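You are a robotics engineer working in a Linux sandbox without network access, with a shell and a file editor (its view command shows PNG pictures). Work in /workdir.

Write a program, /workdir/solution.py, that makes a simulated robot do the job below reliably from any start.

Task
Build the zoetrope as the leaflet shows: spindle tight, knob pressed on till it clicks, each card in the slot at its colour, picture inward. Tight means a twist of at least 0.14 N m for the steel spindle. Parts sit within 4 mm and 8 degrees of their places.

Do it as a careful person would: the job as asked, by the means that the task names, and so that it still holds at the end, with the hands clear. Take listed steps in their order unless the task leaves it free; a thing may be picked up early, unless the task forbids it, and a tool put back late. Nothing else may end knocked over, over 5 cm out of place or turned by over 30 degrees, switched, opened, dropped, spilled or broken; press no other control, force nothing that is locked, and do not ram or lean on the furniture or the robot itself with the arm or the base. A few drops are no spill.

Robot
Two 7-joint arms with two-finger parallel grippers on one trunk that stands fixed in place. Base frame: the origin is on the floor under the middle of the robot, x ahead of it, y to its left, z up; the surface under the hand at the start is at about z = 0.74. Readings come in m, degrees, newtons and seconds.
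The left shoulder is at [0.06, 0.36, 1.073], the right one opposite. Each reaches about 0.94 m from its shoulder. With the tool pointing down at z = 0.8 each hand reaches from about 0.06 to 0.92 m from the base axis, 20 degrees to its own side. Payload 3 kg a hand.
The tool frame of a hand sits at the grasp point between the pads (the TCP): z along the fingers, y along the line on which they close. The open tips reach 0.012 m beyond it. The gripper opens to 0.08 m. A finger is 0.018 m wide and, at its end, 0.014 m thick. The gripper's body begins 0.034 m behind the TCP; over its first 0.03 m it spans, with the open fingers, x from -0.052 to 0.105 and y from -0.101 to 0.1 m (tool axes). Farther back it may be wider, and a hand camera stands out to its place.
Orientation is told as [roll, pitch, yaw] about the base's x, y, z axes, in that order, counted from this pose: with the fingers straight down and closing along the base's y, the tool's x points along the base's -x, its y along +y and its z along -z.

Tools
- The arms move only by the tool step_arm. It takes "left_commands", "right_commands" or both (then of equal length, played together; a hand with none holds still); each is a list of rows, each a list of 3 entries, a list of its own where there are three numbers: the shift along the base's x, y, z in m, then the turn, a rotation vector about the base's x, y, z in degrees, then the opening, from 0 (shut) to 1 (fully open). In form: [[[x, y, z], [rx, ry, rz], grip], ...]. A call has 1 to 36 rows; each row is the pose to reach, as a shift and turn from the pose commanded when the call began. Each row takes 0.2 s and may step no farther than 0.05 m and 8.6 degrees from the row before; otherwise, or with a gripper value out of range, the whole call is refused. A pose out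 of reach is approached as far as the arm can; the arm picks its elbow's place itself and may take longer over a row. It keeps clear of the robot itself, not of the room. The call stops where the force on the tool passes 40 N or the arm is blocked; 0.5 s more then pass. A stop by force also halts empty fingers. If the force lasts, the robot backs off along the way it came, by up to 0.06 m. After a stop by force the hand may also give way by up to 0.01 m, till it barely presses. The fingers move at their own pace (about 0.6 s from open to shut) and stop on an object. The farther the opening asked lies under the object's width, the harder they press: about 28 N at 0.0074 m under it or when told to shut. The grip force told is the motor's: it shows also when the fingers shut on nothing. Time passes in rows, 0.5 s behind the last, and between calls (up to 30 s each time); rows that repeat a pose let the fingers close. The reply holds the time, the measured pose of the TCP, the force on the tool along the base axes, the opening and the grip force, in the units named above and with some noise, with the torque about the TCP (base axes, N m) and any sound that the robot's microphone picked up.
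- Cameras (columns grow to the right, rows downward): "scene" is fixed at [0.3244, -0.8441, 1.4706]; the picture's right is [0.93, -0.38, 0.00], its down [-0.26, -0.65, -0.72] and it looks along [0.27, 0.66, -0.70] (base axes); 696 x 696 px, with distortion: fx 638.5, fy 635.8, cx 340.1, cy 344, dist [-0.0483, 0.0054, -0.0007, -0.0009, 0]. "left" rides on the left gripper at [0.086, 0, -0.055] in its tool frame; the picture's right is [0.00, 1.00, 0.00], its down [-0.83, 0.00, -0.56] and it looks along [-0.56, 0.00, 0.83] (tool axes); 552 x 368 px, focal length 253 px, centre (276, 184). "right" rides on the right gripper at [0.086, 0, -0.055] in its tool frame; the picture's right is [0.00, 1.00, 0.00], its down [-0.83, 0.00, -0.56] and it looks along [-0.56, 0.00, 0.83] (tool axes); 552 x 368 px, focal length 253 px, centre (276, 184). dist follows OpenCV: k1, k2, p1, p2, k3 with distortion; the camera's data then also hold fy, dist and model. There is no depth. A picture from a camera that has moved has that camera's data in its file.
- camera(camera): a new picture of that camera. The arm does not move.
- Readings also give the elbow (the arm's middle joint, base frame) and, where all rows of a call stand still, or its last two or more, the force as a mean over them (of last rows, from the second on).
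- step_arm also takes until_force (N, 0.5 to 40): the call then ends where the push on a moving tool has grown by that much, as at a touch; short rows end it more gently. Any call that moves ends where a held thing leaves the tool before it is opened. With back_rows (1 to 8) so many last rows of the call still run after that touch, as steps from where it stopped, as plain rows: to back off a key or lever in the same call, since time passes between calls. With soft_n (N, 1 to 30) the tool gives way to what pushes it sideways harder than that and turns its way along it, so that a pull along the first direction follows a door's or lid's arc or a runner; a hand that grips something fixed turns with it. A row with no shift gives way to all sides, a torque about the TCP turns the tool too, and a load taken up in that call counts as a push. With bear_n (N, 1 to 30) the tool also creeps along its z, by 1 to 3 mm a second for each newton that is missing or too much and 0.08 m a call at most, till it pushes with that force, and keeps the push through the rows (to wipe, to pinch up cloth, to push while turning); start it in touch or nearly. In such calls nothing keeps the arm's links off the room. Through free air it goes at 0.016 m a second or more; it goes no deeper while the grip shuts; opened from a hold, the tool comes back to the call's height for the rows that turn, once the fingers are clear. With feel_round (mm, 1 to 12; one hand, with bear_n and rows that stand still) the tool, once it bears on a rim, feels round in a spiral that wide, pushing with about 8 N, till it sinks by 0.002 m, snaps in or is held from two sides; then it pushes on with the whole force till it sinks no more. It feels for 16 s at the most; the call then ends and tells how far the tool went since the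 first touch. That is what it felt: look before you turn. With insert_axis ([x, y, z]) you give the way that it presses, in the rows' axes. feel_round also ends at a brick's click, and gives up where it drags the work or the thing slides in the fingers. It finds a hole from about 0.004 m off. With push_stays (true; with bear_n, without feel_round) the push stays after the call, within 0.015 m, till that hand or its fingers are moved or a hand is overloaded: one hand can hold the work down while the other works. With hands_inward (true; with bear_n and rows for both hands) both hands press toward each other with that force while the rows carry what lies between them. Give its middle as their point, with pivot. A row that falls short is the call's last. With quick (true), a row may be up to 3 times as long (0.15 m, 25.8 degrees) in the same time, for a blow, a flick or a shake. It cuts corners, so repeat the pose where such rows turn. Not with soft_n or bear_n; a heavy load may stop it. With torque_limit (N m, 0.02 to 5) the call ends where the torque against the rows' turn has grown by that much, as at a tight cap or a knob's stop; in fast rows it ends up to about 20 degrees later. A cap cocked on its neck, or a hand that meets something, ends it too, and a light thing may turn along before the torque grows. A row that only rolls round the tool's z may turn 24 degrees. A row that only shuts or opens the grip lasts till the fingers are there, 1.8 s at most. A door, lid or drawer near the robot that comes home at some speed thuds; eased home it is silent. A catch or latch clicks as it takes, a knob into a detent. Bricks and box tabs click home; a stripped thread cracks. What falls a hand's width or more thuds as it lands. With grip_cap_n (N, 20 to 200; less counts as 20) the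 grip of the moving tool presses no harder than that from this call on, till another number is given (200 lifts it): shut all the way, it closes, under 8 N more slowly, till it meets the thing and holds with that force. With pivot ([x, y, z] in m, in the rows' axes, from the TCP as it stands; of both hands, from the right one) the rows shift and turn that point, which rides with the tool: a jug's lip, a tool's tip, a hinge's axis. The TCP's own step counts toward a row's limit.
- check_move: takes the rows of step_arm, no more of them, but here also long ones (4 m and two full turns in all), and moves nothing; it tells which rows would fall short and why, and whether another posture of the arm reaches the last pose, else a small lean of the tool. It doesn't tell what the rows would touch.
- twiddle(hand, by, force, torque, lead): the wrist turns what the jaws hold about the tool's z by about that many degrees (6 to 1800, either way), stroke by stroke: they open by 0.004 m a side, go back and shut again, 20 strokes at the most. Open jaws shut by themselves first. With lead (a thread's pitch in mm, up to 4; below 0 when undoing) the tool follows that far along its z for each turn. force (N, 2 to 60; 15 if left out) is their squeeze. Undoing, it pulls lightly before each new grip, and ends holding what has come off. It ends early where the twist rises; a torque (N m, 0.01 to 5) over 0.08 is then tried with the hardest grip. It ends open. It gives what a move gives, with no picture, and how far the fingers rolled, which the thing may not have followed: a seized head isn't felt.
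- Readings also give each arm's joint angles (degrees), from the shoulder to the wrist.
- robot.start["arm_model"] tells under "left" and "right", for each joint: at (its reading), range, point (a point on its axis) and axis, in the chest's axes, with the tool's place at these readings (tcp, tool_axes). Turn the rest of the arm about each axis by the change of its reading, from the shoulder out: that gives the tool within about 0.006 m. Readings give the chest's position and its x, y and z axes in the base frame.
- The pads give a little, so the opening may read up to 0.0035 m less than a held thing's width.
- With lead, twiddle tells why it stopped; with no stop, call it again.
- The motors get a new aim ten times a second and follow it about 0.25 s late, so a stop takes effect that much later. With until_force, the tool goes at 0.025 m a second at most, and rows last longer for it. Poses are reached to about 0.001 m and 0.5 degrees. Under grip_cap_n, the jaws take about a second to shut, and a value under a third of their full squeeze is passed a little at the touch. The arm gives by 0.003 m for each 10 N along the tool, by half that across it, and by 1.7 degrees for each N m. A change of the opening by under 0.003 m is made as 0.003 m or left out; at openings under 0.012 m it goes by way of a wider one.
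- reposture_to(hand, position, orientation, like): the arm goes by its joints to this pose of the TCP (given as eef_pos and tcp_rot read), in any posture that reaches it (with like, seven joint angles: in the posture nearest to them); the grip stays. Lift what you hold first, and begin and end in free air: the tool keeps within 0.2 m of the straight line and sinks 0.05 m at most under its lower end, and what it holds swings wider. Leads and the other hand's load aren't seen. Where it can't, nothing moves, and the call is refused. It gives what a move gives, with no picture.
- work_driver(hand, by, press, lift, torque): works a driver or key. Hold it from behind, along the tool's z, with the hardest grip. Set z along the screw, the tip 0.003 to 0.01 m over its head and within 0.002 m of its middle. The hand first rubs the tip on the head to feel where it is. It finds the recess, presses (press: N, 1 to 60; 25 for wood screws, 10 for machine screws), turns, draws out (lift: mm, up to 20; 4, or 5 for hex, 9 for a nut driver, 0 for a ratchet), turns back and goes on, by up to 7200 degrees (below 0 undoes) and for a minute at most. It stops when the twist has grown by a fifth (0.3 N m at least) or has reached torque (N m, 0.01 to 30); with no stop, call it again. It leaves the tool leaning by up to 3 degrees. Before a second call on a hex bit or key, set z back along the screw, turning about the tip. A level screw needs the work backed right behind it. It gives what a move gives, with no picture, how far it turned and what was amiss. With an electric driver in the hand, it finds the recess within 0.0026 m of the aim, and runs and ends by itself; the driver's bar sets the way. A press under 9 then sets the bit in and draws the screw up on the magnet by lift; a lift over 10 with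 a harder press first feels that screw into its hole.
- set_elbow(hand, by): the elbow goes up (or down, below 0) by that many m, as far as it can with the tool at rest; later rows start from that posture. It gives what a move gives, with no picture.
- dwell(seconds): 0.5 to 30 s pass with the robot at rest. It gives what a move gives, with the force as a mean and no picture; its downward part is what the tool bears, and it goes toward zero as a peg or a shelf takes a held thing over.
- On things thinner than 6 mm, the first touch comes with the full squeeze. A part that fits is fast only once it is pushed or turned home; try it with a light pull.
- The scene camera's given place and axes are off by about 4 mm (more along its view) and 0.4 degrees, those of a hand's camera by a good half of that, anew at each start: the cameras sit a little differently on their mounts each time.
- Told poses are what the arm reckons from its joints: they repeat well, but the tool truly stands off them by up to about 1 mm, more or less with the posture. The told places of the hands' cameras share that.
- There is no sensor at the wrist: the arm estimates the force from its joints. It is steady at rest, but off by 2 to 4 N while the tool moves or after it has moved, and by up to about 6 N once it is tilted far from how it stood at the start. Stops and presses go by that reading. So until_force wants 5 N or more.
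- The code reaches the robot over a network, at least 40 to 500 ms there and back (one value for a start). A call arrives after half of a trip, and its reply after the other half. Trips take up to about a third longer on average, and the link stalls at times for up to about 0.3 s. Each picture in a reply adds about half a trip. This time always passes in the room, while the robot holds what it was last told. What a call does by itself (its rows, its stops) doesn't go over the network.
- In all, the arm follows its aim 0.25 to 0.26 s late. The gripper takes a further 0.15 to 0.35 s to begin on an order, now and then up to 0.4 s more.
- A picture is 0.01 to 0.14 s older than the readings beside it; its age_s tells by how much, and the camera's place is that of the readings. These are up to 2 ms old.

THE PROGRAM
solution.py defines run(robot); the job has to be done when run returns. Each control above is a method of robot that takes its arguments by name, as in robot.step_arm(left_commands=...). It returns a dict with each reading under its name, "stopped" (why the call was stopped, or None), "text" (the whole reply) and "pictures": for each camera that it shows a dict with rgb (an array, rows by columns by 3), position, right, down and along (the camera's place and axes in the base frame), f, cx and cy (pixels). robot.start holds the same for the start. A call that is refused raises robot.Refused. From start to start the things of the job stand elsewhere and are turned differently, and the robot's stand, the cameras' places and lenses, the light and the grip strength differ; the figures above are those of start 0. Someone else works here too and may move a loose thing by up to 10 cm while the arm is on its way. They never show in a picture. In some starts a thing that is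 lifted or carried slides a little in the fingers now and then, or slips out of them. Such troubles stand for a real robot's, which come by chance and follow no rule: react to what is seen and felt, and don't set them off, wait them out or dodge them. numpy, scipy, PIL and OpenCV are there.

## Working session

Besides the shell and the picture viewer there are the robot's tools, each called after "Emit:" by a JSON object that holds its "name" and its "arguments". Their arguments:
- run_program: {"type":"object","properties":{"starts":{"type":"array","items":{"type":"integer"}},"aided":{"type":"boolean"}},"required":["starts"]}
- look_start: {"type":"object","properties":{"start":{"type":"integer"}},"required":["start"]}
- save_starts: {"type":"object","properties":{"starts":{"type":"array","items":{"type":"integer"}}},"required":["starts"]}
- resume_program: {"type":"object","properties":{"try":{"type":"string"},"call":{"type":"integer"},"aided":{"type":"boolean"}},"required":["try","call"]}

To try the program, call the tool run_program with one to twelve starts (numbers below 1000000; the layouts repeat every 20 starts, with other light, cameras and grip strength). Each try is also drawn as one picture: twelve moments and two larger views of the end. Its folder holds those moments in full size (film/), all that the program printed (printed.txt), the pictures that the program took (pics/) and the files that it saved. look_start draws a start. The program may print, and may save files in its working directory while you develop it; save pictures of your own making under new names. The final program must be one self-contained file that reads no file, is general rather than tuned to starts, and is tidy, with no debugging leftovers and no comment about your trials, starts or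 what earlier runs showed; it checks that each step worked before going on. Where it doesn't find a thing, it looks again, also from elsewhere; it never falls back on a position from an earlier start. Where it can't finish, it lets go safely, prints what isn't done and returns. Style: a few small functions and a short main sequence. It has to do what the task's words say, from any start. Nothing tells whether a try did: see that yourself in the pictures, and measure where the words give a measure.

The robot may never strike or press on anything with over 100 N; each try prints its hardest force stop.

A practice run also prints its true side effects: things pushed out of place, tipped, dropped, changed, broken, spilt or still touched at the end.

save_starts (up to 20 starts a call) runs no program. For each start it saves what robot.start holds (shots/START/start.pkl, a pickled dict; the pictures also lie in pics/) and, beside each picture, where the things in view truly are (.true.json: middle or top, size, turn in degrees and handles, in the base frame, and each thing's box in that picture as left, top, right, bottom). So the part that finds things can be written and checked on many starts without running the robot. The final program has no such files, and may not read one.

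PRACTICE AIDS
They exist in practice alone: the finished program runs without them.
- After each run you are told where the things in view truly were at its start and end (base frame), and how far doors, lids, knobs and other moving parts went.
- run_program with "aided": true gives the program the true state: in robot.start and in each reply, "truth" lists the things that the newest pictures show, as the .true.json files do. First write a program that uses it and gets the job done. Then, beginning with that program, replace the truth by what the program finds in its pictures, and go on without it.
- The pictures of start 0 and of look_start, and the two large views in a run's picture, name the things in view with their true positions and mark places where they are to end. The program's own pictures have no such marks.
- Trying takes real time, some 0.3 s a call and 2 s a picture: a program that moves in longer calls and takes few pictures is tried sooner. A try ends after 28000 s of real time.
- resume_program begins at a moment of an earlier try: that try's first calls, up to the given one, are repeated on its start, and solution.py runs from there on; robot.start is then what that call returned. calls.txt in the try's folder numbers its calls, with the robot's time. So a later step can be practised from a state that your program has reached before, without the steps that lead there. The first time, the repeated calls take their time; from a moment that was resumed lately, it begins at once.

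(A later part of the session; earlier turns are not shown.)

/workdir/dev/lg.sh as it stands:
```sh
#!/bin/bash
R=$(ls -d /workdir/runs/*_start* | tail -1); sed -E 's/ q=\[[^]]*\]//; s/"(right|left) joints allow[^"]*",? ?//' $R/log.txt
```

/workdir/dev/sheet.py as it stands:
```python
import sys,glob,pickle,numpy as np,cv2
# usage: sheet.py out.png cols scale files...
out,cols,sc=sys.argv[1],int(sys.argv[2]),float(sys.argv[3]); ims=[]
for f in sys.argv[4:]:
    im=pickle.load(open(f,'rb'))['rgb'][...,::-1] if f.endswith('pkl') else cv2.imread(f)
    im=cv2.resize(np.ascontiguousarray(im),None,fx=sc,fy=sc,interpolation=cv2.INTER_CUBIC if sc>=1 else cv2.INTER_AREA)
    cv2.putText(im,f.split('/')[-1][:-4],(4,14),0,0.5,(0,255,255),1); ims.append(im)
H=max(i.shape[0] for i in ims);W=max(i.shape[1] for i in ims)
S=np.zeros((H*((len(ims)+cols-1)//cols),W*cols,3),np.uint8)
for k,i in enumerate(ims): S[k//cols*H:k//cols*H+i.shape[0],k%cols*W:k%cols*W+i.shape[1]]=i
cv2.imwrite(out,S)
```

View /workdir/v/a.png

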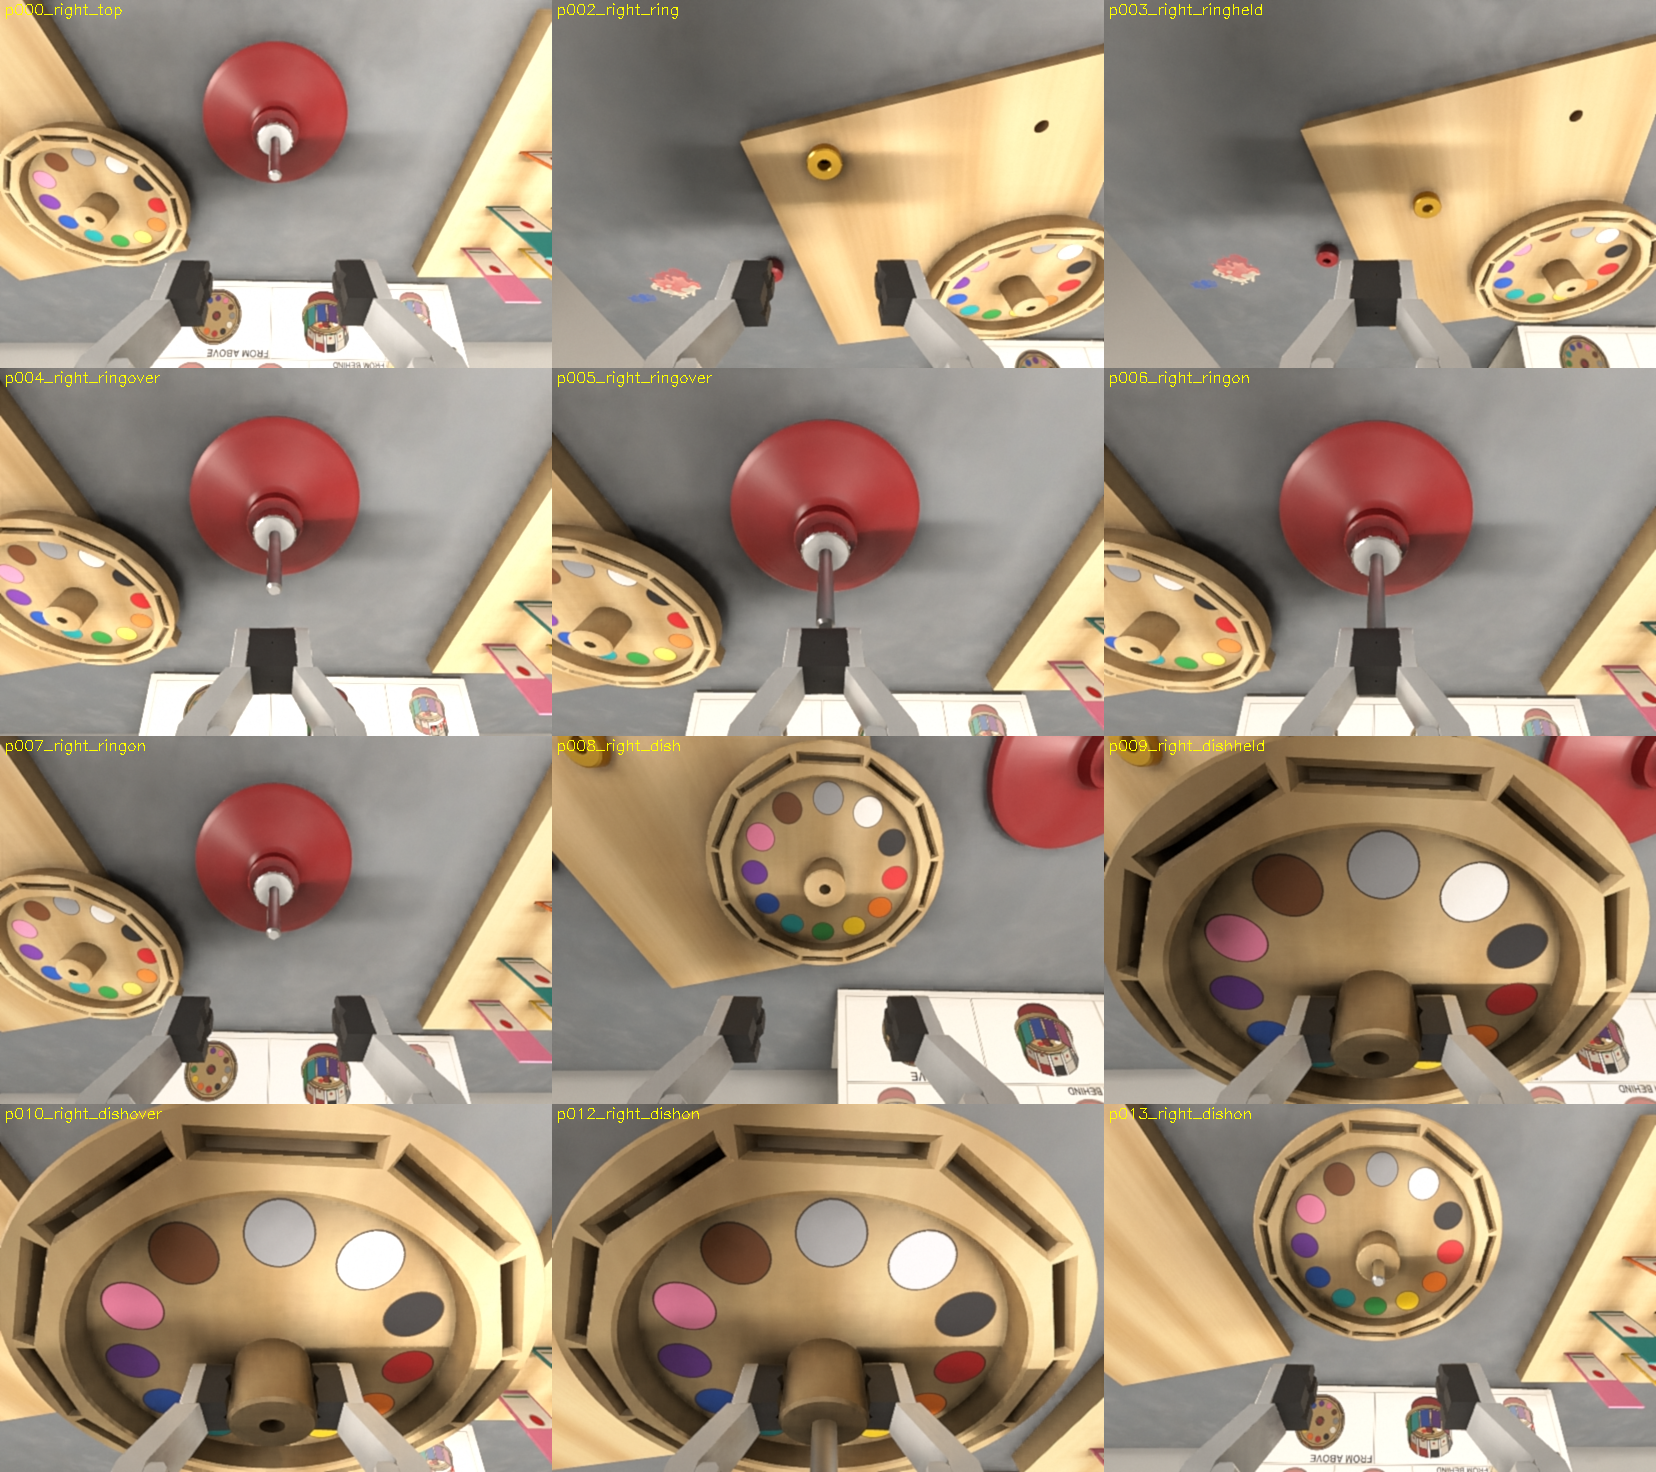

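```bash
cd /workdir; dev/lg.sh | grep '^go' | head -16 | cut -c1-520; cat runs/013_start19/printed.txt
```

```text
go [0.544  0.0101 0.8485] {'grip_cap_n': 200} err [ 0.5936 -0.8571 -3.1636] [-0.08  0.41 -0.76] t=312.2 right p=[0.5446, 0.0092, 0.8453] rot=[0.5, 54.9, 175.5] F=[1.6, -1.1, 0.9] T=[-0.13, 0.07, 0.14] w=0.0484 g=0.1 stopped=None []
go [0.53 0.   0.92] {} err [-0.4  0.6  0.4] [ 0.17 -0.1   0.1 ] t=314.8 right p=[0.5296, 0.0006, 0.9204] rot=[-0.2, 0.0, 150.1] F=[1.7, -1.7, -1.4] T=[0.23, 0.2, -0.16] w=0.0484 g=0.1 stopped=None []
go [0.53 0.   0.92] {} err [ 0.  -0.2  0.3] [ 0.12 -0.19  0.1 ] t=315.9 right p=[0.53, -0.0002, 0.9203] rot=[-0.2, 0.1, 150.1] F=[2.1, -1.2, -1.3] T=[0.15, 0.29, -0.13] w=0.0484 g=0.1 stopped=None []
go [ 0.53 -0.1   0.92] {} err [ 0.1 -0.3 -0.2] [ 0.1   0.17 -0.1 ] t=319.3 right p=[0.5301, -0.1003, 0.9198] rot=[0.2, 0.0, 59.9] F=[-1.3, 1.7, -1.1] T=[-0.25, -0.05, 0.15] w=0.0484 g=0.1 stopped=None []
go [ 0.53 -0.1   0.92] {} err [ 0.  -0.2 -0.2] [0.1  0.17 0.  ] t=320.5 right p=[0.53, -0.1002, 0.9198] rot=[0.2, 0.0, 60.0] F=[-1.2, 1.6, -0.9] T=[-0.25, -0.03, 0.15] w=0.0484 g=0.0 stopped=None []
go [0.585 0.007 0.92 ] {} err [-0.2  0.8 -0.5] [-0.2  0.  -0.1] t=323.1 right p=[0.5848, 0.0078, 0.9195] rot=[-0.2, 0.0, -0.1] F=[-1.0, -0.7, -1.9] T=[0.02, -0.23, 0.0] w=0.0484 g=0.1 stopped=None []
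go [0.585 0.007 0.92 ] {} err [ 0.4 -0.5  0.8] [-0.1  0.   0. ] t=324.2 right p=[0.5854, 0.0065, 0.9208] rot=[-0.1, 0.0, 0.0] F=[-1.0, -0.2, -1.9] T=[-0.03, -0.22, 0.04] w=0.0484 g=0.0 stopped=None []
go [ 0.528 -0.361  0.863] {} err [-0.6 -0.3 -1. ] [ 0.1 -0.2  0.1] t=328.1 right p=[0.5274, -0.3613, 0.862] rot=[0.1, -0.2, 0.1] F=[2.5, 1.6, -0.1] T=[-0.07, 0.26, 0.07] w=0.0404 g=0.0 stopped=None []
go [ 0.528 -0.361  0.863] {} err [-0.2  0.5  0.7] [ 0.  -0.2  0.1] t=329.2 right p=[0.5278, -0.3605, 0.8637] rot=[0.0, -0.2, 0.1] F=[2.1, 1.7, 0.1] T=[-0.07, 0.33, 0.09] w=0.0404 g=0.0 stopped=None []
go [ 0.528  -0.361   0.7715] {} err [1.1 0.4 8.2] [-0.2  0.3  0.1] t=331.3 right p=[0.5291, -0.3606, 0.7797] rot=[-0.2, 0.3, 0.1] F=[0.3, 1.5, -2.3] T=[0.07, 0.01, 0.11] w=0.0404 g=0.0 stopped=stopped in row 4 (right hand): the force on the tool passed its limit at 40 N (the readings are from after the stop); the commanded pose is now the measured one ['stops so far: 1, the hardest at 40 N', 'stopped in row 4 (right hand): the force on the tool passed its limit at 40 N (the readings are from after the stop); the co
go [ 0.528  -0.361   0.7715] {} err [ 0.3 -0.4  0.4] [-0.2  0.3  0.1] t=332.4 right p=[0.5283, -0.3614, 0.7719] rot=[-0.2, 0.3, 0.1] F=[-0.2, 0.9, -1.1] T=[-0.01, 0.05, 0.04] w=0.0404 g=0.0 stopped=None ['stops so far: 1, the hardest at 40 N']
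go [ 0.528  -0.361   0.7715] {} err [ 0.2 -0.5  0.4] [-0.2  0.3  0.1] t=333.8 right p=[0.5282, -0.3615, 0.7719] rot=[-0.2, 0.3, 0.1] F=[0.1, 1.1, -1.0] T=[-0.02, 0.11, 0.08] w=0.0 g=20.8 stopped=None ['stops so far: 1, the hardest at 40 N']
go [ 0.528 -0.361  0.883] {} err [-0.5  0.9 -0.2] [ 0.1 -0.1  0.1] t=335.4 right p=[0.5275, -0.3601, 0.8828] rot=[0.1, -0.1, 0.1] F=[1.8, 0.0, -1.5] T=[-0.14, 0.26, 0.02] w=0.0 g=21.0 stopped=None ['stops so far: 1, the hardest at 40 N']
go [ 0.528 -0.361  0.883] {} err [ 0.5 -0.7  0. ] [0.1 0.  0.1] t=336.6 right p=[0.5285, -0.3617, 0.883] rot=[0.1, 0.0, 0.1] F=[1.4, 0.1, -1.5] T=[-0.16, 0.21, 0.11] w=0.0 g=21.2 stopped=None ['stops so far: 1, the hardest at 40 N']
go [0.585 0.007 0.88 ] {} err [ 0.5  0.1 -0.6] [ 0.2 -0.  -0.1] t=340.1 right p=[0.5855, 0.0071, 0.8794] rot=[0.2, 0.0, -0.1] F=[1.6, -0.3, -2.0] T=[0.01, 0.06, 0.01] w=0.0 g=21.5 stopped=None ['stops so far: 1, the hardest at 40 N']
go [0.585 0.007 0.88 ] {} err [-0.5  0.2  0.8] [-0.2 -0.2 -0.1] t=341.3 right p=[0.5845, 0.0072, 0.8808] rot=[-0.2, -0.2, -0.1] F=[1.3, 0.3, -1.2] T=[-0.08, 0.17, 0.05] w=0.0 g=21.9 stopped=None ['stops so far: 1, the hardest at 40 N']
```

```bash
cd /workdir; python3 - <<'EOF'
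import json,glob,numpy as np,pickle
for s in range(20):
    T={}
    for f in glob.glob(f'/workdir/shots/{s}/pics/*.true.json'):
        for t in json.load(open(f))['things']: T[t['name']]=t
    C=[t for n,t in T.items() if 'card' in n]; c=np.mean([t['centre'][:2] for t in C],0); a=np.radians(C[0]['yaw']+90)
    R=np.array([[np.cos(a),np.sin(a)],[-np.sin(a),np.cos(a)]])
    L=sorted((tuple(np.round((R@(t['centre'][:2]-c))/[.066,.072]+[1.5,1]).astype(int)),t['name'].split()[0][:3],t['yaw']) for t in C)
    sp=T['steel spindle']; rg=T['brass bearing ring']
    print(s,' '.join(l[1] for l in L),set(l[2] for l in L),'| sp',sp['yaw'],sp['tilt'],sp['size'],'| ring',rg['yaw'],rg['tilt'])
d=pickle.load(open('shots/0/start.pkl','rb')); print(d.keys()); print(d['arm_model']['right'])
EOF
python3 - <<'EOF'
import pickle,glob
d=pickle.load(open(sorted(glob.glob('/workdir/runs/013_start19/p0*.pkl'))[2],'rb')); print(d.keys(), d['read'].keys())
EOF
```

```text
0 whi blu red ora bro gre tea bla pur pin yel gre {-90.0} | sp -81.0 0 [0.028, 0.028, 0.076] | ring 93.0 0
1 whi blu red ora bro gre tea bla pur pin yel gre {-89.0} | sp -24.0 101 [0.028, 0.028, 0.076] | ring -75.0 0
2 whi blu red ora bro gre tea bla pur pin yel gre {-99.0} | sp 98.0 82 [0.028, 0.028, 0.076] | ring 30.0 0
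3 whi blu red ora bro gre tea bla pur pin yel gre {-83.0} | sp 99.0 73 [0.028, 0.028, 0.076] | ring -100.0 0
4 whi blu red ora bro gre tea bla pur pin yel gre {-84.0} | sp 90.0 82 [0.028, 0.028, 0.076] | ring 171.0 90
5 whi blu red ora bro gre tea bla pur pin yel gre {-94.0} | sp -119.0 0 [0.028, 0.028, 0.076] | ring 107.0 0
6 whi blu red ora bro gre tea bla pur pin yel gre {-81.0} | sp -106.0 0 [0.028, 0.028, 0.076] | ring 33.0 0
7 whi blu red ora bro gre tea bla pur pin yel gre {-93.0} | sp -28.0 101 [0.028, 0.028, 0.076] | ring -127.0 0
8 whi blu red ora bro gre tea bla pur pin yel gre {-100.0} | sp -99.0 0 [0.028, 0.028, 0.076] | ring -103.0 0
9 whi blu red ora bro gre tea bla pur pin yel gre {-81.0} | sp -32.0 101 [0.028, 0.028, 0.076] | ring 94.0 0
10 whi blu red ora bro gre tea bla pur pin yel gre {-91.0} | sp -89.0 0 [0.028, 0.028, 0.076] | ring -90.0 90
11 whi blu red ora bro gre tea bla pur pin yel gre {-98.0} | sp -93.0 0 [0.028, 0.028, 0.076] | ring 138.0 0
12 whi blu red ora bro gre tea bla pur pin yel gre {-91.0} | sp -107.0 0 [0.028, 0.028, 0.076] | ring -16.0 0
13 whi blu red ora bro gre tea bla pur pin yel gre {-94.0} | sp -106.0 0 [0.028, 0.028, 0.076] | ring -40.0 0
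14 whi blu red ora bro gre tea bla pur pin yel gre {-98.0} | sp -105.0 0 [0.028, 0.028, 0.076] | ring -14.0 90
15 whi blu red ora bro gre tea bla pur pin yel gre {-84.0} | sp -89.0 0 [0.028, 0.028, 0.076] | ring -159.0 180
16 whi blu red ora bro gre tea bla pur pin yel gre {-84.0} | sp -108.0 0 [0.028, 0.028, 0.076] | ring 132.0 0
17 whi blu red ora bro gre tea bla pur pin yel gre {-109.0} | sp 101.0 75 [0.028, 0.028, 0.076] | ring -44.0 0
18 whi blu red ora bro gre tea bla pur pin yel gre {-96.0} | sp -97.0 0 [0.028, 0.028, 0.076] | ring 93.0 0
19 whi blu red ora bro gre tea bla pur pin yel gre {-91.0} | sp -76.0 0 [0.028, 0.028, 0.076] | ring 22.0 0
dict_keys(['stopped', 'text', 't', 'left_eef_pos', 'left_tcp_rot', 'left_contact_force', 'left_ft_torque', 'left_width', 'left_grasp_force', 'left_joint angles', 'left_elbow', 'right_eef_pos', 'right_tcp_rot', 'right_contact_force', 'right_ft_torque', 'right_width', 'right_grasp_force', 'right_joint angles', 'right_elbow', 'chest position', 'chest axes', 'pictures', 'arm_model'])
{'at': [13.74, 0.46, 4.19, 121.8, 0.01, 57.66, 17.97], 'range': [[-164.0, 164.0], [-99.0, 99.0], [-164.0, 164.0], [6.0, 174.0], [-164.0, 164.0], [-33.0, 179.0], [-209.0, 119.0]], 'point': [[0.06, -0.36, 0.0], [0.06, -0.36, 0.0], [0.0624, -0.3594, 0.316], [0.1409, -0.334, 0.3153], [0.4918, -0.2204, 0.1801], [0.4918, -0.2204, 0.1801], [0.5756, -0.1932, 0.0733]], 'axis': [[0.0, 0.0, 1.0], [-0.2375, 0.9714, 0.0], [0.0077, 0.0019, 1.0], [-0.3078, 0.9515, 0.0006], [0.8045, 0.2606, -0.5337], [-0.3076, 0.9515, 0.0008], [0.0011, 0.0012, -1.0]], 'slides': [False, False, False, False, False, False, False], 'tcp': [0.5757, -0.1931, -0.0267], 'tool_axes': [[-1.0, 0.0009, -0.0011], [0.0009, 1.0, 0.0012], [0.0011, 0.0012, -1.0]]}
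dict_keys(['position', 'right', 'down', 'along', 'f', 'cx', 'cy', 'age_s', 'rgb', 'read', 'truth', 'cam']) dict_keys(['stopped', 't', 'left_eef_pos', 'left_tcp_rot', 'left_contact_force', 'left_ft_torque', 'left_width', 'left_grasp_force', 'left_joint angles', 'left_elbow', 'right_eef_pos', 'right_tcp_rot', 'right_contact_force', 'right_ft_torque', 'right_width', 'right_grasp_force', 'right_joint angles', 'right_elbow', "right joints allow a turn about the tool's z of", 'chest position', 'chest axes', 'truth'])
```

```bash
mkdir -p /workdir/sol; cd /workdir; cat > sol/10_arm.py <<'EOF'
import cv2
import numpy as np
from scipy.optimize import least_squares, linear_sum_assignment
from scipy.spatial.transform import Rotation

UP = np.array([0.0, 0.0, 1.0])


def frame(yaw, pitch=0.0, roll=0.0):
    """Tool axes (columns) for the given angles; a pitch over 0 raises the camera's side."""
    turn = Rotation.from_euler("ZYX", [yaw, pitch, roll], degrees=True)
    return turn.as_matrix() @ np.diag([-1.0, 1.0, -1.0])


class Arm:
    """One arm: tracks its commanded pose and turns goals into eased rows."""

    def __init__(self, robot, side):
        self.robot, self.side, self.queue = robot, side, []
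        self.read(robot.start)
        self.pos, self.rot = self.tcp, self.axes
        self.ang = np.array(robot.start[side + "_tcp_rot"][::-1], float)
        self.gap = self.width

    def read(self, reply):
        get = lambda name: np.array(reply[f"{self.side}_{name}"], float)
        self.reply = reply
        self.tcp, self.axes = get("eef_pos"), frame(*get("tcp_rot")[::-1])
        self.force, self.torque = get("contact_force"), get("ft_torque")
        self.width, self.joints = float(get("width")), get("joint angles")

    def plan(self, pos=None, ang=None, gap=None, step=0.045, turn=8.3, hold=0):
        """Queue a straight leg that speeds up and slows down over two rows."""
        pos0, ang0, gap0 = self.queue[-1] if self.queue else (self.pos, self.ang, self.gap)
        pos = pos0 if pos is None else np.array(pos, float)
        ang = ang0 if ang is None else np.r_[ang, 0.0, 0.0][:3]
        gap = gap0 if gap is None else gap
        length = max(np.linalg.norm(pos - pos0) / step, np.linalg.norm(ang - ang0) / turn)
        for count in range(1, 999):
            share = np.minimum(np.minimum(np.arange(count), np.arange(count)[::-1]) + 1.0, 3.0)
            if length * share.max() <= share.sum():
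                break
        for s in np.r_[np.cumsum(share) / share.sum(), np.ones(hold)]:
            self.queue.append((pos0 + s * (pos - pos0), ang0 + s * (ang - ang0), gap))
        return self

    def play(self, **options):
        """Send the queued rows. Returns why the arm stopped early, or None."""
        queue, self.queue = self.queue, []
        while queue:
            count = 1
            while count < min(36, len(queue)) and np.linalg.norm(queue[count][1] - self.ang) < 175:
                count += 1
            part, queue = queue[:count], queue[count:]
            rows = [[list(pos - self.pos),
                     list(Rotation.from_matrix(frame(*ang) @ self.rot.T).as_rotvec(degrees=True)),
                     float(np.clip(gap / 0.08, 0, 1))] for pos, ang, gap in part]
            self.read(self.robot.step_arm(**{self.side + "_commands": rows}, **options))
            self.pos, self.ang, self.gap = part[-1]
            self.rot = frame(*self.ang)
            if self.reply["stopped"]:
                near = [np.linalg.norm(frame(*ang) - self.axes) for _, ang, _ in part]
                self.pos, self.rot, self.ang = self.tcp, self.axes, part[int(np.argmin(near))][1]
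                return self.reply["stopped"]
        return None

    def move(self, pos=None, ang=None, gap=None, step=0.045, turn=8.3, hold=0, **options):
        return self.plan(pos, ang, gap, step, turn, hold).play(**options)
EOF
cat > dev/hook0.py <<'EOF'

# ---- dev helpers
import os, sys, pickle
np.set_printoptions(precision=4,suppress=True,linewidth=200)
LOG=open('log.txt','a') if os.path.exists('printed.txt') else sys.stdout
def log(*a): print(*a,file=LOG,flush=True)
class Dev:
    truth=None; n=0
class Spy:
    def __init__(s,robot): s._r=robot; s.start=robot.start; s.Refused=robot.Refused; Dev.truth=robot.start.get('truth'); Dev.last=robot.start; Dev.robot=s
    def __getattr__(s,name):
        f=getattr(s._r,name)
        def g(**k):
            r=f(**k)
            if 'truth' in r: Dev.truth=r['truth']
            if 'left_eef_pos' in r: Dev.last=r
            return r
        return g
def T(n): return next((t for t in Dev.truth if t['name'].endswith(n) or t['name'].startswith(n+' ')),None)
def C(n): return np.array(T(n)['centre'])
def cam(c,tag=''):
    pic=Dev.robot.camera(camera=c)['pictures'][c]; d=dict(pic); d['read']={k:v for k,v in Dev.last.items() if k not in('pictures','text','arm_model')}; d['truth']=Dev.truth; d['cam']=c
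    pickle.dump(d,open(f'p{Dev.n:03d}_{c}_{tag}.pkl','wb')); Dev.n+=1
    return pic
def extra(r): return [l[:160] for l in r['text'].split('\n') if not l.startswith(('left','right','chest','t:','stops so'))]
def show(a,tag,*names):
    log(tag,'t',a.reply['t'],a.tcp,'err',((a.tcp-a.pos)*1000).round(1),Rotation.from_matrix(a.axes@a.rot.T).as_rotvec(degrees=True).round(1),'F',a.force,'w',a.width,[(t['name'][:8],t['centre'],t['yaw'],t['tilt']) for n in names for t in [T(n)] if t],extra(a.reply))
CAM_P=np.array([0.0856,0,-0.0546]); CAM_A=np.array([-0.5619,0,0.8272])
def look(a,P,d,ang,tag=''):
    a.move(np.array(P)-frame(*ang)@(CAM_P+d*CAM_A),ang,hold=1); return cam(a.side,tag)
EOF
cat > dev/mk2.sh <<'EOF'
#!/bin/bash
cd /workdir; cat sol/10_arm.py dev/hook0.py dev/$1.py > solution.py
EOF
chmod +x dev/mk2.sh
cat > dev/e10.py <<'EOF'
def run(robot):
    robot=Spy(robot); a=Arm(robot,'right'); a.ang[0]%=360
    a.move(a.pos-0.05*a.rot[:,2]+[0,0,0.03],gap=0.045,grip_cap_n=200); a.move([0.53,0,0.92],[150]); a.move([0.53,-.2,0.95],[0]); cam('right','top')
    for k in range(2):
        c=C('ring'); a.move(c+[0,0,0.05]); show(a,'over ring','ring'); a.move(hold=1); show(a,'hold'); a.move(hold=1); show(a,'hold'); a.move(c+[0,0,0.02],step=0.02); show(a,'low','ring'); a.move(hold=4); show(a,'low','ring'); cam('right','ring')
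        if np.linalg.norm(C('ring')-c)<0.002: break
        a.move(c+[0,0,0.05])
    a.move([c[0],c[1],0.7715],step=0.005); show(a,'down','ring'); a.move(gap=0); show(a,'gripped','ring'); cam('right','ringheld')
    a.move(c+[0,0,0.12]); cam('right','ringheld'); show(a,'up','ring')
    a.move([.585,.007,.88]); cam('right','ringover')
    s=C('spindle'); a.move([s[0],s[1],0.858]); show(a,'over','ring','spindle'); a.move(hold=1); show(a,'hold'); cam('right','ringover')
    a.move([s[0],s[1],0.810],step=0.005,until_force=6); show(a,'down','ring','spindle','foot'); cam('right','ringon')
    a.move(gap=0.04); show(a,'released','ring'); a.move([s[0],s[1],0.9]); cam('right','ringon'); show(a,'up','ring')
    c=C('dish'); a.move([c[0],c[1],0.9],gap=0.05); cam('right','dish'); c=C('dish'); a.move([c[0],c[1],0.78],step=0.02); show(a,'at dish'); a.move(gap=0); show(a,'gripped','dish')
    a.plan([c[0],c[1],0.89]).plan([s[0],s[1],0.89]).move([s[0],s[1],0.868]); show(a,'over','dish')
    a.move([s[0],s[1],0.812],step=0.005,until_force=6); show(a,'down','dish','ring'); a.move(gap=0.05); show(a,'released','dish','ring')
    a.move([s[0],s[1],0.92]); cam('right','dishon')
    K=np.array([.662,-.416,.749])
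    for ang,d in(([0,0],.14),([0,20],.1),([60,20],.1),([-60,20],.1),([0,-14],.12),([150,50],.11)):
        a.move(a.pos+[0,0,0.04]); look(a,K,d,ang,'knob'); show(a,'knob','knob')
    a.move([0.55,-.3,0.95],[0,0],gap=0.08)
EOF
dev/mk2.sh e10
```

```text
(no output)
```

Emit:
{"name": "resume_program", "arguments": {"try": "012_start19", "call": 163, "aided": true}}

```text
start 19: the program ran to its end; ended at 407 s after 60 calls; force stops 0; side effects: none; picture: runs/014_start19/film.png
truly, at the start (base frame, m): zoetrope foot middle [0.586, 0.007, 0.757], turned 94.0 degrees; brass bearing ring middle [0.528, -0.361, 0.763], turned 22.0 degrees; red zoetrope card middle [0.546, 0.401, 0.788], turned -91.0 degrees; orange zoetrope card middle [0.61, 0.256, 0.788], turned -91.0 degrees; yellow zoetrope card middle [0.743, 0.326, 0.788], turned -91.0 degrees; green zoetrope card middle [0.612, 0.4, 0.788], turned -91.0 degrees; teal zoetrope card middle [0.676, 0.255, 0.788], turned -91.0 degrees; blue zoetrope card middle [0.545, 0.329, 0.788], turned -91.0 degrees; purple zoetrope card middle [0.678, 0.399, 0.788], turned -91.0 degrees; pink zoetrope card middle [0.742, 0.254, 0.788], turned -91.0 degrees; brown zoetrope card middle [0.611, 0.328, 0.788], turned -91.0 degrees; grey zoetrope card middle [0.744, 0.398, 0.788], turned -91.0 degrees; white zoetrope card middle [0.544, 0.257, 0.788], turned -91.0 degrees; black zoetrope card middle [0.677, 0.327, 0.788], turned -91.0 degrees; slotted zoetrope dish middle [0.668, -0.173, 0.773], turned -2.0 degrees; steel spindle middle [0.505, -0.22, 0.786], turned -76.0 degrees
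truly, at the end (base frame, m): zoetrope foot middle [0.585, 0.007, 0.757], turned 94.0 degrees; red zoetrope card middle [0.546, 0.401, 0.788], turned -91.0 degrees; orange zoetrope card middle [0.61, 0.256, 0.788], turned -91.0 degrees; yellow zoetrope card middle [0.743, 0.326, 0.788], turned -91.0 degrees; green zoetrope card middle [0.612, 0.4, 0.788], turned -91.0 degrees; teal zoetrope card middle [0.676, 0.255, 0.788], turned -91.0 degrees; blue zoetrope card middle [0.545, 0.329, 0.788], turned -91.0 degrees; purple zoetrope card middle [0.678, 0.399, 0.788], turned -91.0 degrees; pink zoetrope card middle [0.742, 0.254, 0.788], turned -91.0 degrees; brown zoetrope card middle [0.611, 0.328, 0.788], turned -91.0 degrees; grey zoetrope card middle [0.744, 0.398, 0.788], turned -91.0 degrees; white zoetrope card middle [0.544, 0.257, 0.788], turned -91.0 degrees; black zoetrope card middle [0.677, 0.327, 0.788], turned -91.0 degrees; slotted zoetrope dish middle [0.585, 0.007, 0.813], turned -3.0 degrees; steel spindle middle [0.585, 0.007, 0.802], turned -76.0 degrees; spindle knob middle [0.662, -0.416, 0.749], turned -7.0 degrees
```

```bash
cd /workdir; dev/lg.sh | cut -c1-400; R=$(ls -d runs/*_start* | tail -1); python3 dev/sheet.py v/a.png 4 0.8 $R/p*right*.pkl
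```

```text
over ring t 322.7 [ 0.5286 -0.3612  0.8098] err [ 0.6 -0.2 -3.2] [ 0.7 -0.1 -0.1] F [-0.9  0.  -0.9] w 0.0452 [('brass be', [0.575, -0.324, 0.763], 19.0, 0)] []
hold t 323.9 [ 0.5285 -0.3612  0.8101] err [ 0.5 -0.2 -2.9] [ 0.6 -0.1 -0.2] F [-0.8 -0.2 -0.7] w 0.0452 [] []
hold t 325.1 [ 0.5285 -0.3612  0.81  ] err [ 0.5 -0.2 -3. ] [ 0.6 -0.1 -0.2] F [-0.8  0.  -0.8] w 0.0452 [] []
low t 326.2 [ 0.5286 -0.3612  0.7801] err [ 0.6 -0.2 -2.9] [ 0.6 -0.1 -0.1] F [ 1.  -0.1 -0.3] w 0.0452 [('brass be', [0.582, -0.318, 0.763], 19.0, 0)] []
low t 328.0 [ 0.5286 -0.3616  0.78  ] err [ 0.6 -0.6 -3. ] [ 0.6 -0.1 -0.2] F [ 1.6  0.2 -0.7] w 0.0452 [('brass be', [0.582, -0.318, 0.763], 19.0, 0)] []
over ring t 330.6 [ 0.5823 -0.3186  0.8097] err [ 0.3 -0.6 -3.3] [ 0.5  0.1 -0.2] F [-0.3 -1.  -1.9] w 0.0452 [('brass be', [0.582, -0.318, 0.763], 19.0, 0)] []
hold t 331.8 [ 0.582  -0.3184  0.8099] err [ 0.  -0.4 -3.1] [ 0.6 -0.1 -0.2] F [ 0. -1. -2.] w 0.0452 [] []
hold t 332.9 [ 0.582  -0.3184  0.8099] err [ 0.  -0.4 -3.1] [ 0.6 -0.1 -0.2] F [ 0.2 -0.9 -2. ] w 0.0452 [] []
low t 334.1 [ 0.5823 -0.3184  0.7796] err [ 0.3 -0.4 -3.4] [ 0.6 -0.1 -0.1] F [ 0.2  0.2 -0.2] w 0.0452 [('brass be', [0.582, -0.318, 0.763], 19.0, 0)] []
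low t 335.9 [ 0.5822 -0.3187  0.7797] err [ 0.2 -0.7 -3.3] [ 0.6 -0.1 -0.2] F [ 0.5  0.  -0.2] w 0.0452 [('brass be', [0.582, -0.318, 0.763], 19.0, 0)] []
down t 337.9 [ 0.5821 -0.3192  0.7707] err [ 0.1 -1.2 -0.8] [ 0.3 -0.1 -0.3] F [-1.7  0.4  5.1] w 0.0452 [('brass be', [0.582, -0.318, 0.763], 19.0, 0)] []
gripped t 339.3 [ 0.5832 -0.319   0.7704] err [ 1.2 -1.  -1.1] [ 0.2 -0.4 -0.1] F [ 1.  -2.   3.6] w 0.0228 [('brass be', [0.583, -0.319, 0.763], 16.0, 0)] []
up t 341.3 [ 0.5814 -0.3186  0.8796] err [-0.6 -0.6 -3.4] [ 0.4 -0.4 -0.1] F [-0.2  1.6 -0.1] w 0.0228 [('brass be', [0.581, -0.319, 0.872], 16.0, 0)] []
over t 345.8 [0.5852 0.0067 0.8552] err [ 0.2 -0.3 -2.8] [ 0.5 -0.4  0. ] F [ 0.5 -0.2  0.2] w 0.0228 [('brass be', [0.585, 0.006, 0.847], 16.0, 0), ('steel sp', [0.585, 0.007, 0.802], -76.0, 0)] []
hold t 347.0 [0.5853 0.0063 0.8549] err [ 0.3 -0.7 -3.1] [ 0.5 -0.3 -0.1] F [ 0.6 -0.4 -0.3] w 0.0228 [] []
down t 350.6 [0.5851 0.007  0.8068] err [ 0.1  0.  -3.2] [ 0.4 -0.3 -0.1] F [ 0.2  2.  -0.7] w 0.0228 [('brass be', [0.585, 0.006, 0.799], 16.0, 0), ('steel sp', [0.585, 0.007, 0.802], -76.0, 0), ('zoetrope', [0.585, 0.007, 0.757], 94.0, 0)] []
released t 352.4 [0.5851 0.0069 0.8068] err [ 0.1 -0.1 -3.2] [ 0.4 -0.3 -0.1] F [ 0.3  1.  -0.3] w 0.0396 [('brass be', [0.585, 0.007, 0.793], 16.0, 0)] []
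up t 353.6 [0.5855 0.0061 0.8969] err [ 0.5 -0.9 -3.1] [ 0.5 -0.4 -0.1] F [ 1.6 -0.6 -1.9] w 0.0396 [('brass be', [0.585, 0.007, 0.793], 16.0, 0)] []
at dish t 359.1 [ 0.6698 -0.1691  0.7767] err [-0.2 -0.1 -3.3] [ 0.4 -0.4 -0.1] F [ 0.8  1.8 -0.3] w 0.0496 [] []
gripped t 361.0 [ 0.6697 -0.1692  0.7767] err [-0.3 -0.2 -3.3] [ 0.4 -0.4 -0.1] F [0.5 1.7 0.5] w 0.0296 [('slotted ', [0.669, -0.169, 0.773], -3.0, 0)] []
over t 364.1 [0.5853 0.0075 0.8655] err [ 0.3  0.5 -2.5] [ 0.8 -0.2 -0.1] F [ 1.1  0.3 -1.1] w 0.0296 [('slotted ', [0.585, 0.007, 0.862], -3.0, 0)] []
down t 367.6 [0.5852 0.0072 0.8168] err [0. 0. 0.] [0. 0. 0.] F [ 1.9  1.9 -1.9] w 0.0296 [('slotted ', [0.585, 0.007, 0.813], -3.0, 0), ('brass be', [0.585, 0.007, 0.793], 16.0, 0)] ["stopped in row 13 (right hand): the force on the tool changed by as much as was asked; the commanded pose now lies on the row's line, as far along as the tool g"]
released t 369.0 [0.5854 0.0069 0.8168] err [ 0.2 -0.3  0. ] [-0.2 -0.1 -0.2] F [ 2.   1.7 -1.7] w 0.0496 [('slotted ', [0.585, 0.007, 0.813], -3.0, 0), ('brass be', [0.585, 0.007, 0.793], 16.0, 0)] []
knob t 375.6 [ 0.6691 -0.4166  0.8106] err [ 0.2 -0.6  0.4] [-0.3 -0.1 -0.2] F [0.4 1.6 0.4] w 0.0496 [] []
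knob t 378.8 [ 0.6988 -0.4162  0.7652] err [-0.5 -0.2 -0.2] [ 0.1 -0.2 -0.1] F [-1.1  1.2 -2.1] w 0.0496 [] []
knob t 383.4 [ 0.6847 -0.3836  0.7725] err [4.1 0.1 7.1] [ 0.4 -0.7  0. ] F [ 7.4 -1.4  9.8] w 0.0488 [] []
knob t 389.3 [ 0.6809 -0.4488  0.7652] err [ 0.3 -0.5 -0.2] [-0.4  0.  -0.2] F [ 0.7  1.3 -0.3] w 0.0496 [] []
knob t 393.9 [ 0.669 -0.416  0.797] err [0.2 0.  0.3] [-0.  -0.  -0.1] F [ 1.7  0.1 -1. ] w 0.0496 [] []
knob t 400.8 [ 0.6302 -0.3937  0.7669] err [ 5.6  0.7 12.7] [ 1.7  1.  -1.9] F [ 9.3  0.3 27.5] w 0.0488 [] []
```

View /workdir/v/a.png

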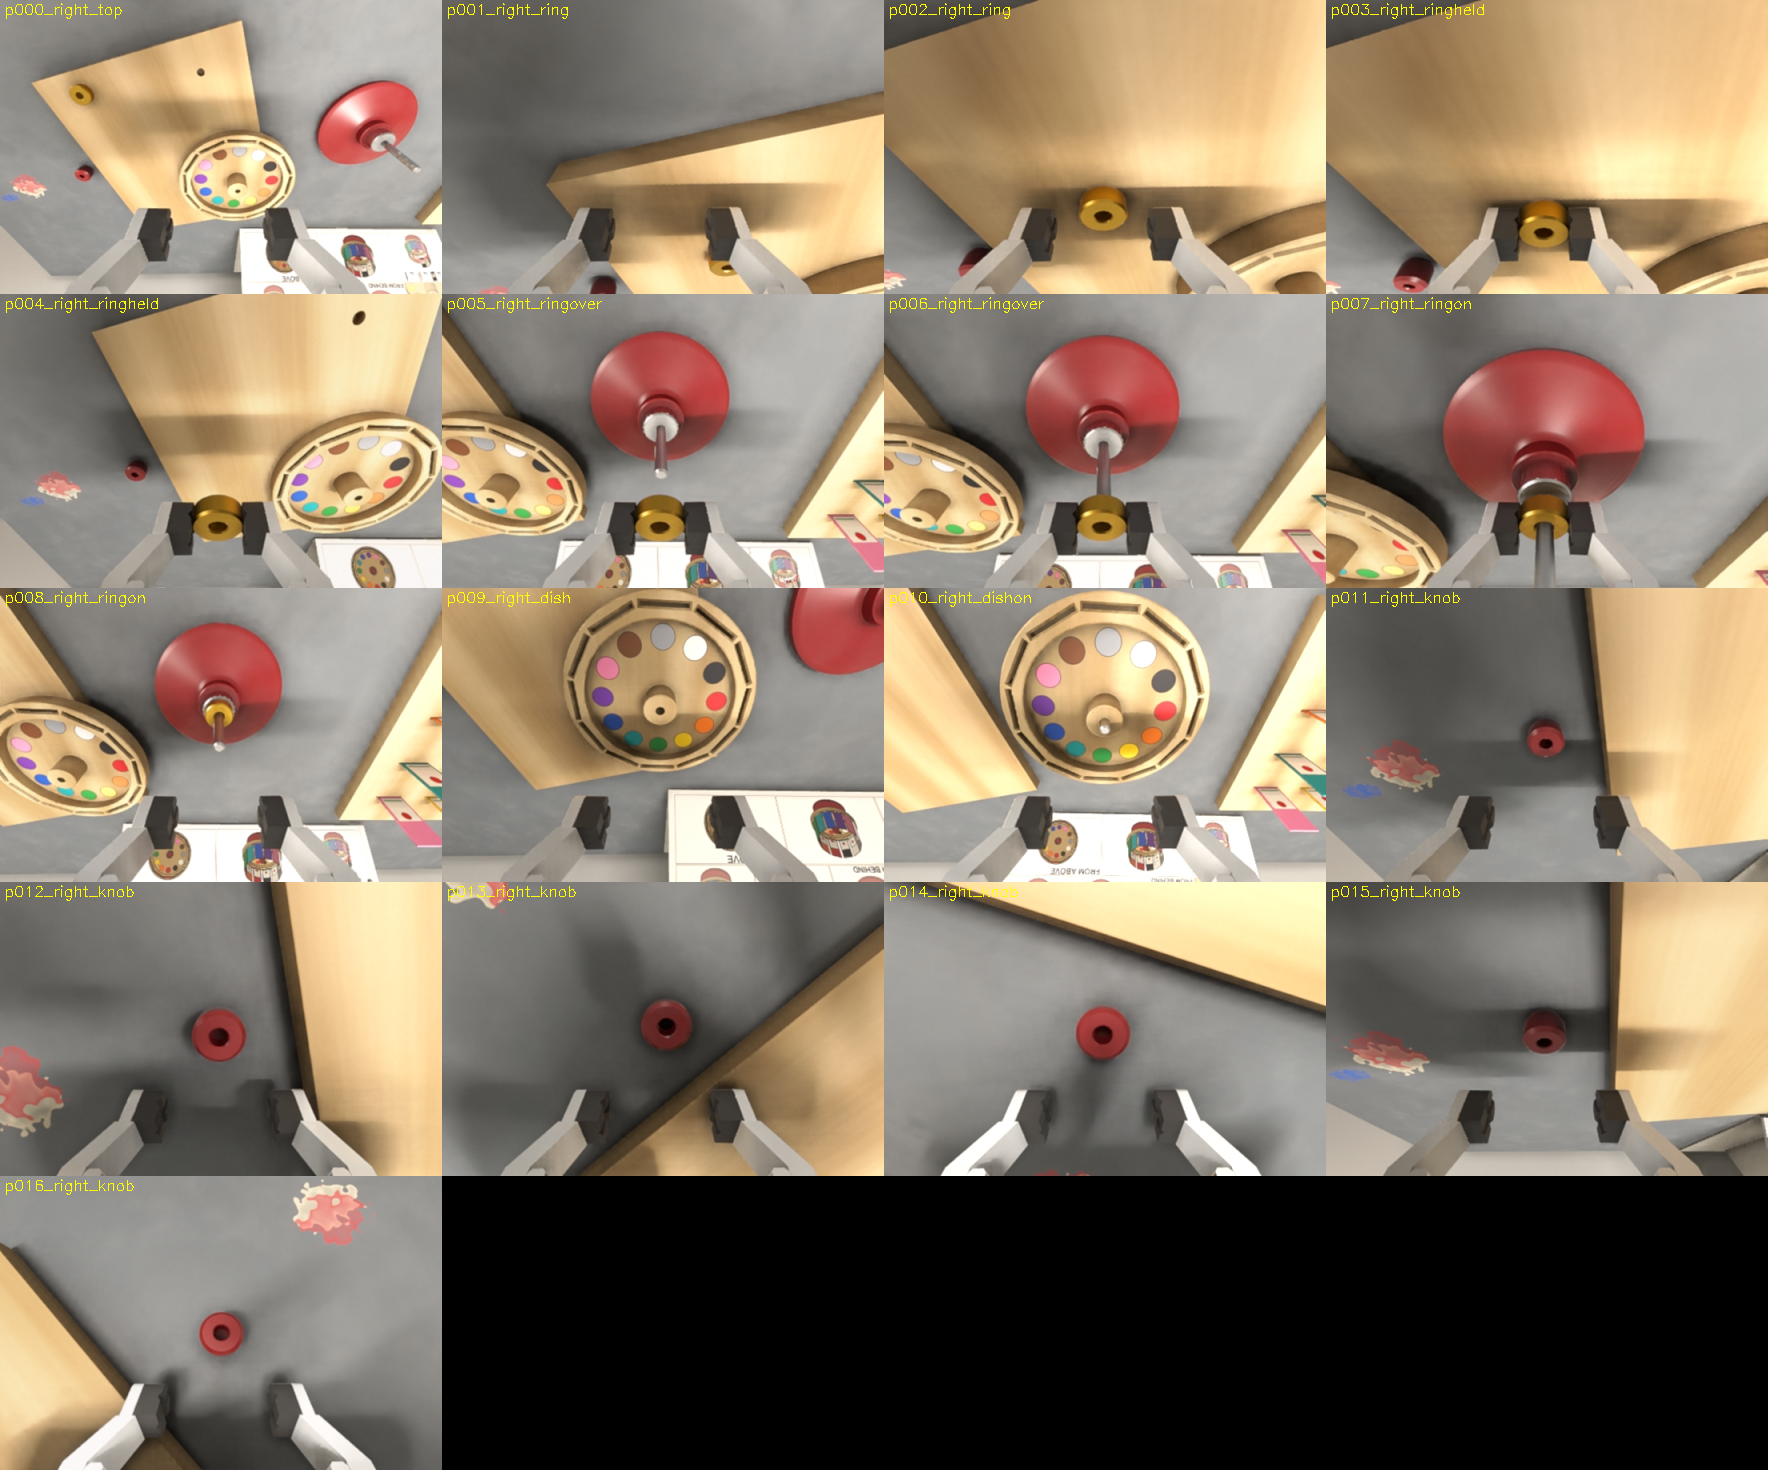

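```bash
cd /workdir; tail -3 runs/014_start19/calls.txt; python3 - <<'EOF'
import re
p='/workdir/sol/10_arm.py'; s=open(p).read()
s=s.replace('''                return self.reply["stopped"]
        return None
''','''                return self.reply["stopped"]
        return None

    def resync(self):
        """In free air the commanded pose is the measured one; adopt it if they differ."""
        if np.linalg.norm(self.tcp - self.pos) > 0.0013 or np.linalg.norm(self.axes - self.rot) > 0.025:
            self.pos, self.rot = self.tcp, self.axes
''')
open(p,'w').write(s)
EOF
cat > dev/e11.py <<'EOF'
def run(robot):
    robot=Spy(robot); a=Arm(robot,'right'); l=Arm(robot,'left')
    K=np.array([.662,-.416,.749]); a.move(K+[0,0,0.1],[0],gap=0.036); a.resync(); a.move(K+[0,0,0.08],[-80]); cam('right','knob'); K=C('knob')
    a.move(K+[0,0,0.03]); a.move([K[0],K[1],0.758+0.003],step=0.005); show(a,'down','knob'); a.move(gap=0); show(a,'gripped','knob'); cam('right','knobheld')
    a.move(K+[0,0,0.2]); a.move([.5,-.25,1.0],[0]); H=np.array([.5,0,1.0]); a.move(H,[0,0,90]); show(a,'giver'); log(a.joints,a.reply['right_elbow']); cam('right','knobheld')
    l.move([.5,.25,1.0],[90],gap=0.036); l.move(H+[0,.12,0],[90,90]); show(l,'taker'); log(l.joints,l.reply['left_elbow']); cam('left','giver'); cam('scene')
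    l.move(H+[0,.06,0]); cam('left','giver'); show(l,'taker','knob')
    l.move(H+[0,.04,0]); cam('left','giver'); cam('right','taker')
    l.move(H+[0,.020,0],step=0.005,until_force=6); show(l,'in','knob'); cam('left','giver'); cam('right','taker')
    l.move(gap=0); show(l,'closed','knob'); a.read(l.reply); show(a,'giver'); a.move(gap=0.04); show(a,'open','knob'); cam('left','knobheld')
    a.move(H-[0,.06,0]); cam('right','taker'); a.move([.5,-.25,1.0],[0,0,0]); cam('left','knobheld')
    l.move([.5,.1,1.0],[90,0]); l.move([.585,.007,.92],[0]); cam('left','over'); show(l,'over','knob','spindle')
    s=C('spindle'); 
    l.move([s[0],s[1],.868]); cam('left','over'); show(l,'over','knob','spindle')
    k=C('knob'); l.move(l.pos+np.r_[(s-k)[:2],0]); cam('left','over'); show(l,'over','knob','spindle')
    l.move(l.pos-[0,0,0.03],step=0.003,until_force=6); show(l,'touch','knob','dish')
    for i in range(10):
        l.move(l.pos-[0,0,0.0015]); show(l,'press','knob','dish'); log(T('knob'))
        if l.force[2]>28: break
    l.move(l.tcp); l.move(gap=0.04); l.move(l.pos+[0,0,0.06]); cam('left','knobon'); show(l,'end','knob','dish')
EOF
dev/mk2.sh e11
```

```text
221 400.8 s step_arm
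222 401.1 s camera
223 406.4 s step_arm
```

Emit:
{"name": "resume_program", "arguments": {"try": "014_start19", "call": 223, "aided": true}}

```text
start 19: the program crashed; ended at 412 s after 3 calls; force stops 0; side effects: none; picture: runs/015_start19/film.png
truly, at the start (base frame, m): zoetrope foot middle [0.586, 0.007, 0.757], turned 94.0 degrees; brass bearing ring middle [0.528, -0.361, 0.763], turned 22.0 degrees; red zoetrope card middle [0.546, 0.401, 0.788], turned -91.0 degrees; orange zoetrope card middle [0.61, 0.256, 0.788], turned -91.0 degrees; yellow zoetrope card middle [0.743, 0.326, 0.788], turned -91.0 degrees; green zoetrope card middle [0.612, 0.4, 0.788], turned -91.0 degrees; teal zoetrope card middle [0.676, 0.255, 0.788], turned -91.0 degrees; blue zoetrope card middle [0.545, 0.329, 0.788], turned -91.0 degrees; purple zoetrope card middle [0.678, 0.399, 0.788], turned -91.0 degrees; pink zoetrope card middle [0.742, 0.254, 0.788], turned -91.0 degrees; brown zoetrope card middle [0.611, 0.328, 0.788], turned -91.0 degrees; grey zoetrope card middle [0.744, 0.398, 0.788], turned -91.0 degrees; white zoetrope card middle [0.544, 0.257, 0.788], turned -91.0 degrees; black zoetrope card middle [0.677, 0.327, 0.788], turned -91.0 degrees; slotted zoetrope dish middle [0.668, -0.173, 0.773], turned -2.0 degrees; steel spindle middle [0.505, -0.22, 0.786], turned -76.0 degrees
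truly, at the end (base frame, m): zoetrope foot middle [0.585, 0.007, 0.757], turned 94.0 degrees; red zoetrope card middle [0.546, 0.401, 0.788], turned -91.0 degrees; orange zoetrope card middle [0.61, 0.256, 0.788], turned -91.0 degrees; yellow zoetrope card middle [0.743, 0.326, 0.788], turned -91.0 degrees; green zoetrope card middle [0.612, 0.4, 0.788], turned -91.0 degrees; teal zoetrope card middle [0.676, 0.255, 0.788], turned -91.0 degrees; blue zoetrope card middle [0.545, 0.329, 0.788], turned -91.0 degrees; purple zoetrope card middle [0.678, 0.399, 0.788], turned -91.0 degrees; pink zoetrope card middle [0.742, 0.254, 0.788], turned -91.0 degrees; brown zoetrope card middle [0.611, 0.328, 0.788], turned -91.0 degrees; grey zoetrope card middle [0.744, 0.398, 0.788], turned -91.0 degrees; white zoetrope card middle [0.544, 0.257, 0.788], turned -91.0 degrees; black zoetrope card middle [0.677, 0.327, 0.788], turned -91.0 degrees; slotted zoetrope dish middle [0.585, 0.007, 0.813], turned -3.0 degrees; steel spindle middle [0.585, 0.007, 0.802], turned -76.0 degrees; spindle knob middle [0.662, -0.416, 0.749], turned -7.0 degrees
Traceback (most recent call last):
  File "solution.py", line 106, in run
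    K=np.array([.662,-.416,.749]); a.move(K+[0,0,0.1],[0],gap=0.036); a.resync(); a.move(K+[0,0,0.08],[-80]); cam('right','knob'); K=C('knob')
                                                                                                                                     ~^^^^^^^^
  File "solution.py", line 93, in C
    def C(n): return np.array(T(n)['centre'])
                              ~~~~^^^^^^^^^^
TypeError: 'NoneType' object is not subscriptable
```

```bash
cd /workdir; dev/lg.sh | cut -c1-400; R=$(ls -d runs/*_start* | tail -1); python3 dev/sheet.py v/a.png 4 0.8 $R/p*t_*.pkl
```

```text
(no output)
```

View /workdir/v/a.png

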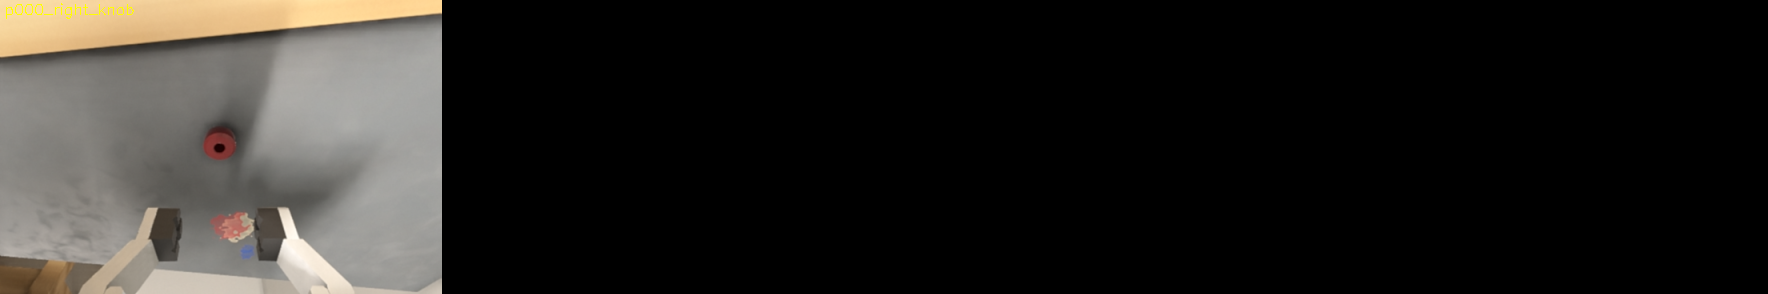

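```bash
cd /workdir; sed -i "s/; K=C('knob')$//; s/    k=C('knob'); l.move(l.pos+np.r_\[(s-k)\[:2\],0\]); cam('left','over'); show(l,'over','knob','spindle')//" dev/e11.py; dev/mk2.sh e11; grep -n "C('knob')" solution.py
```

```text
(no output)
```

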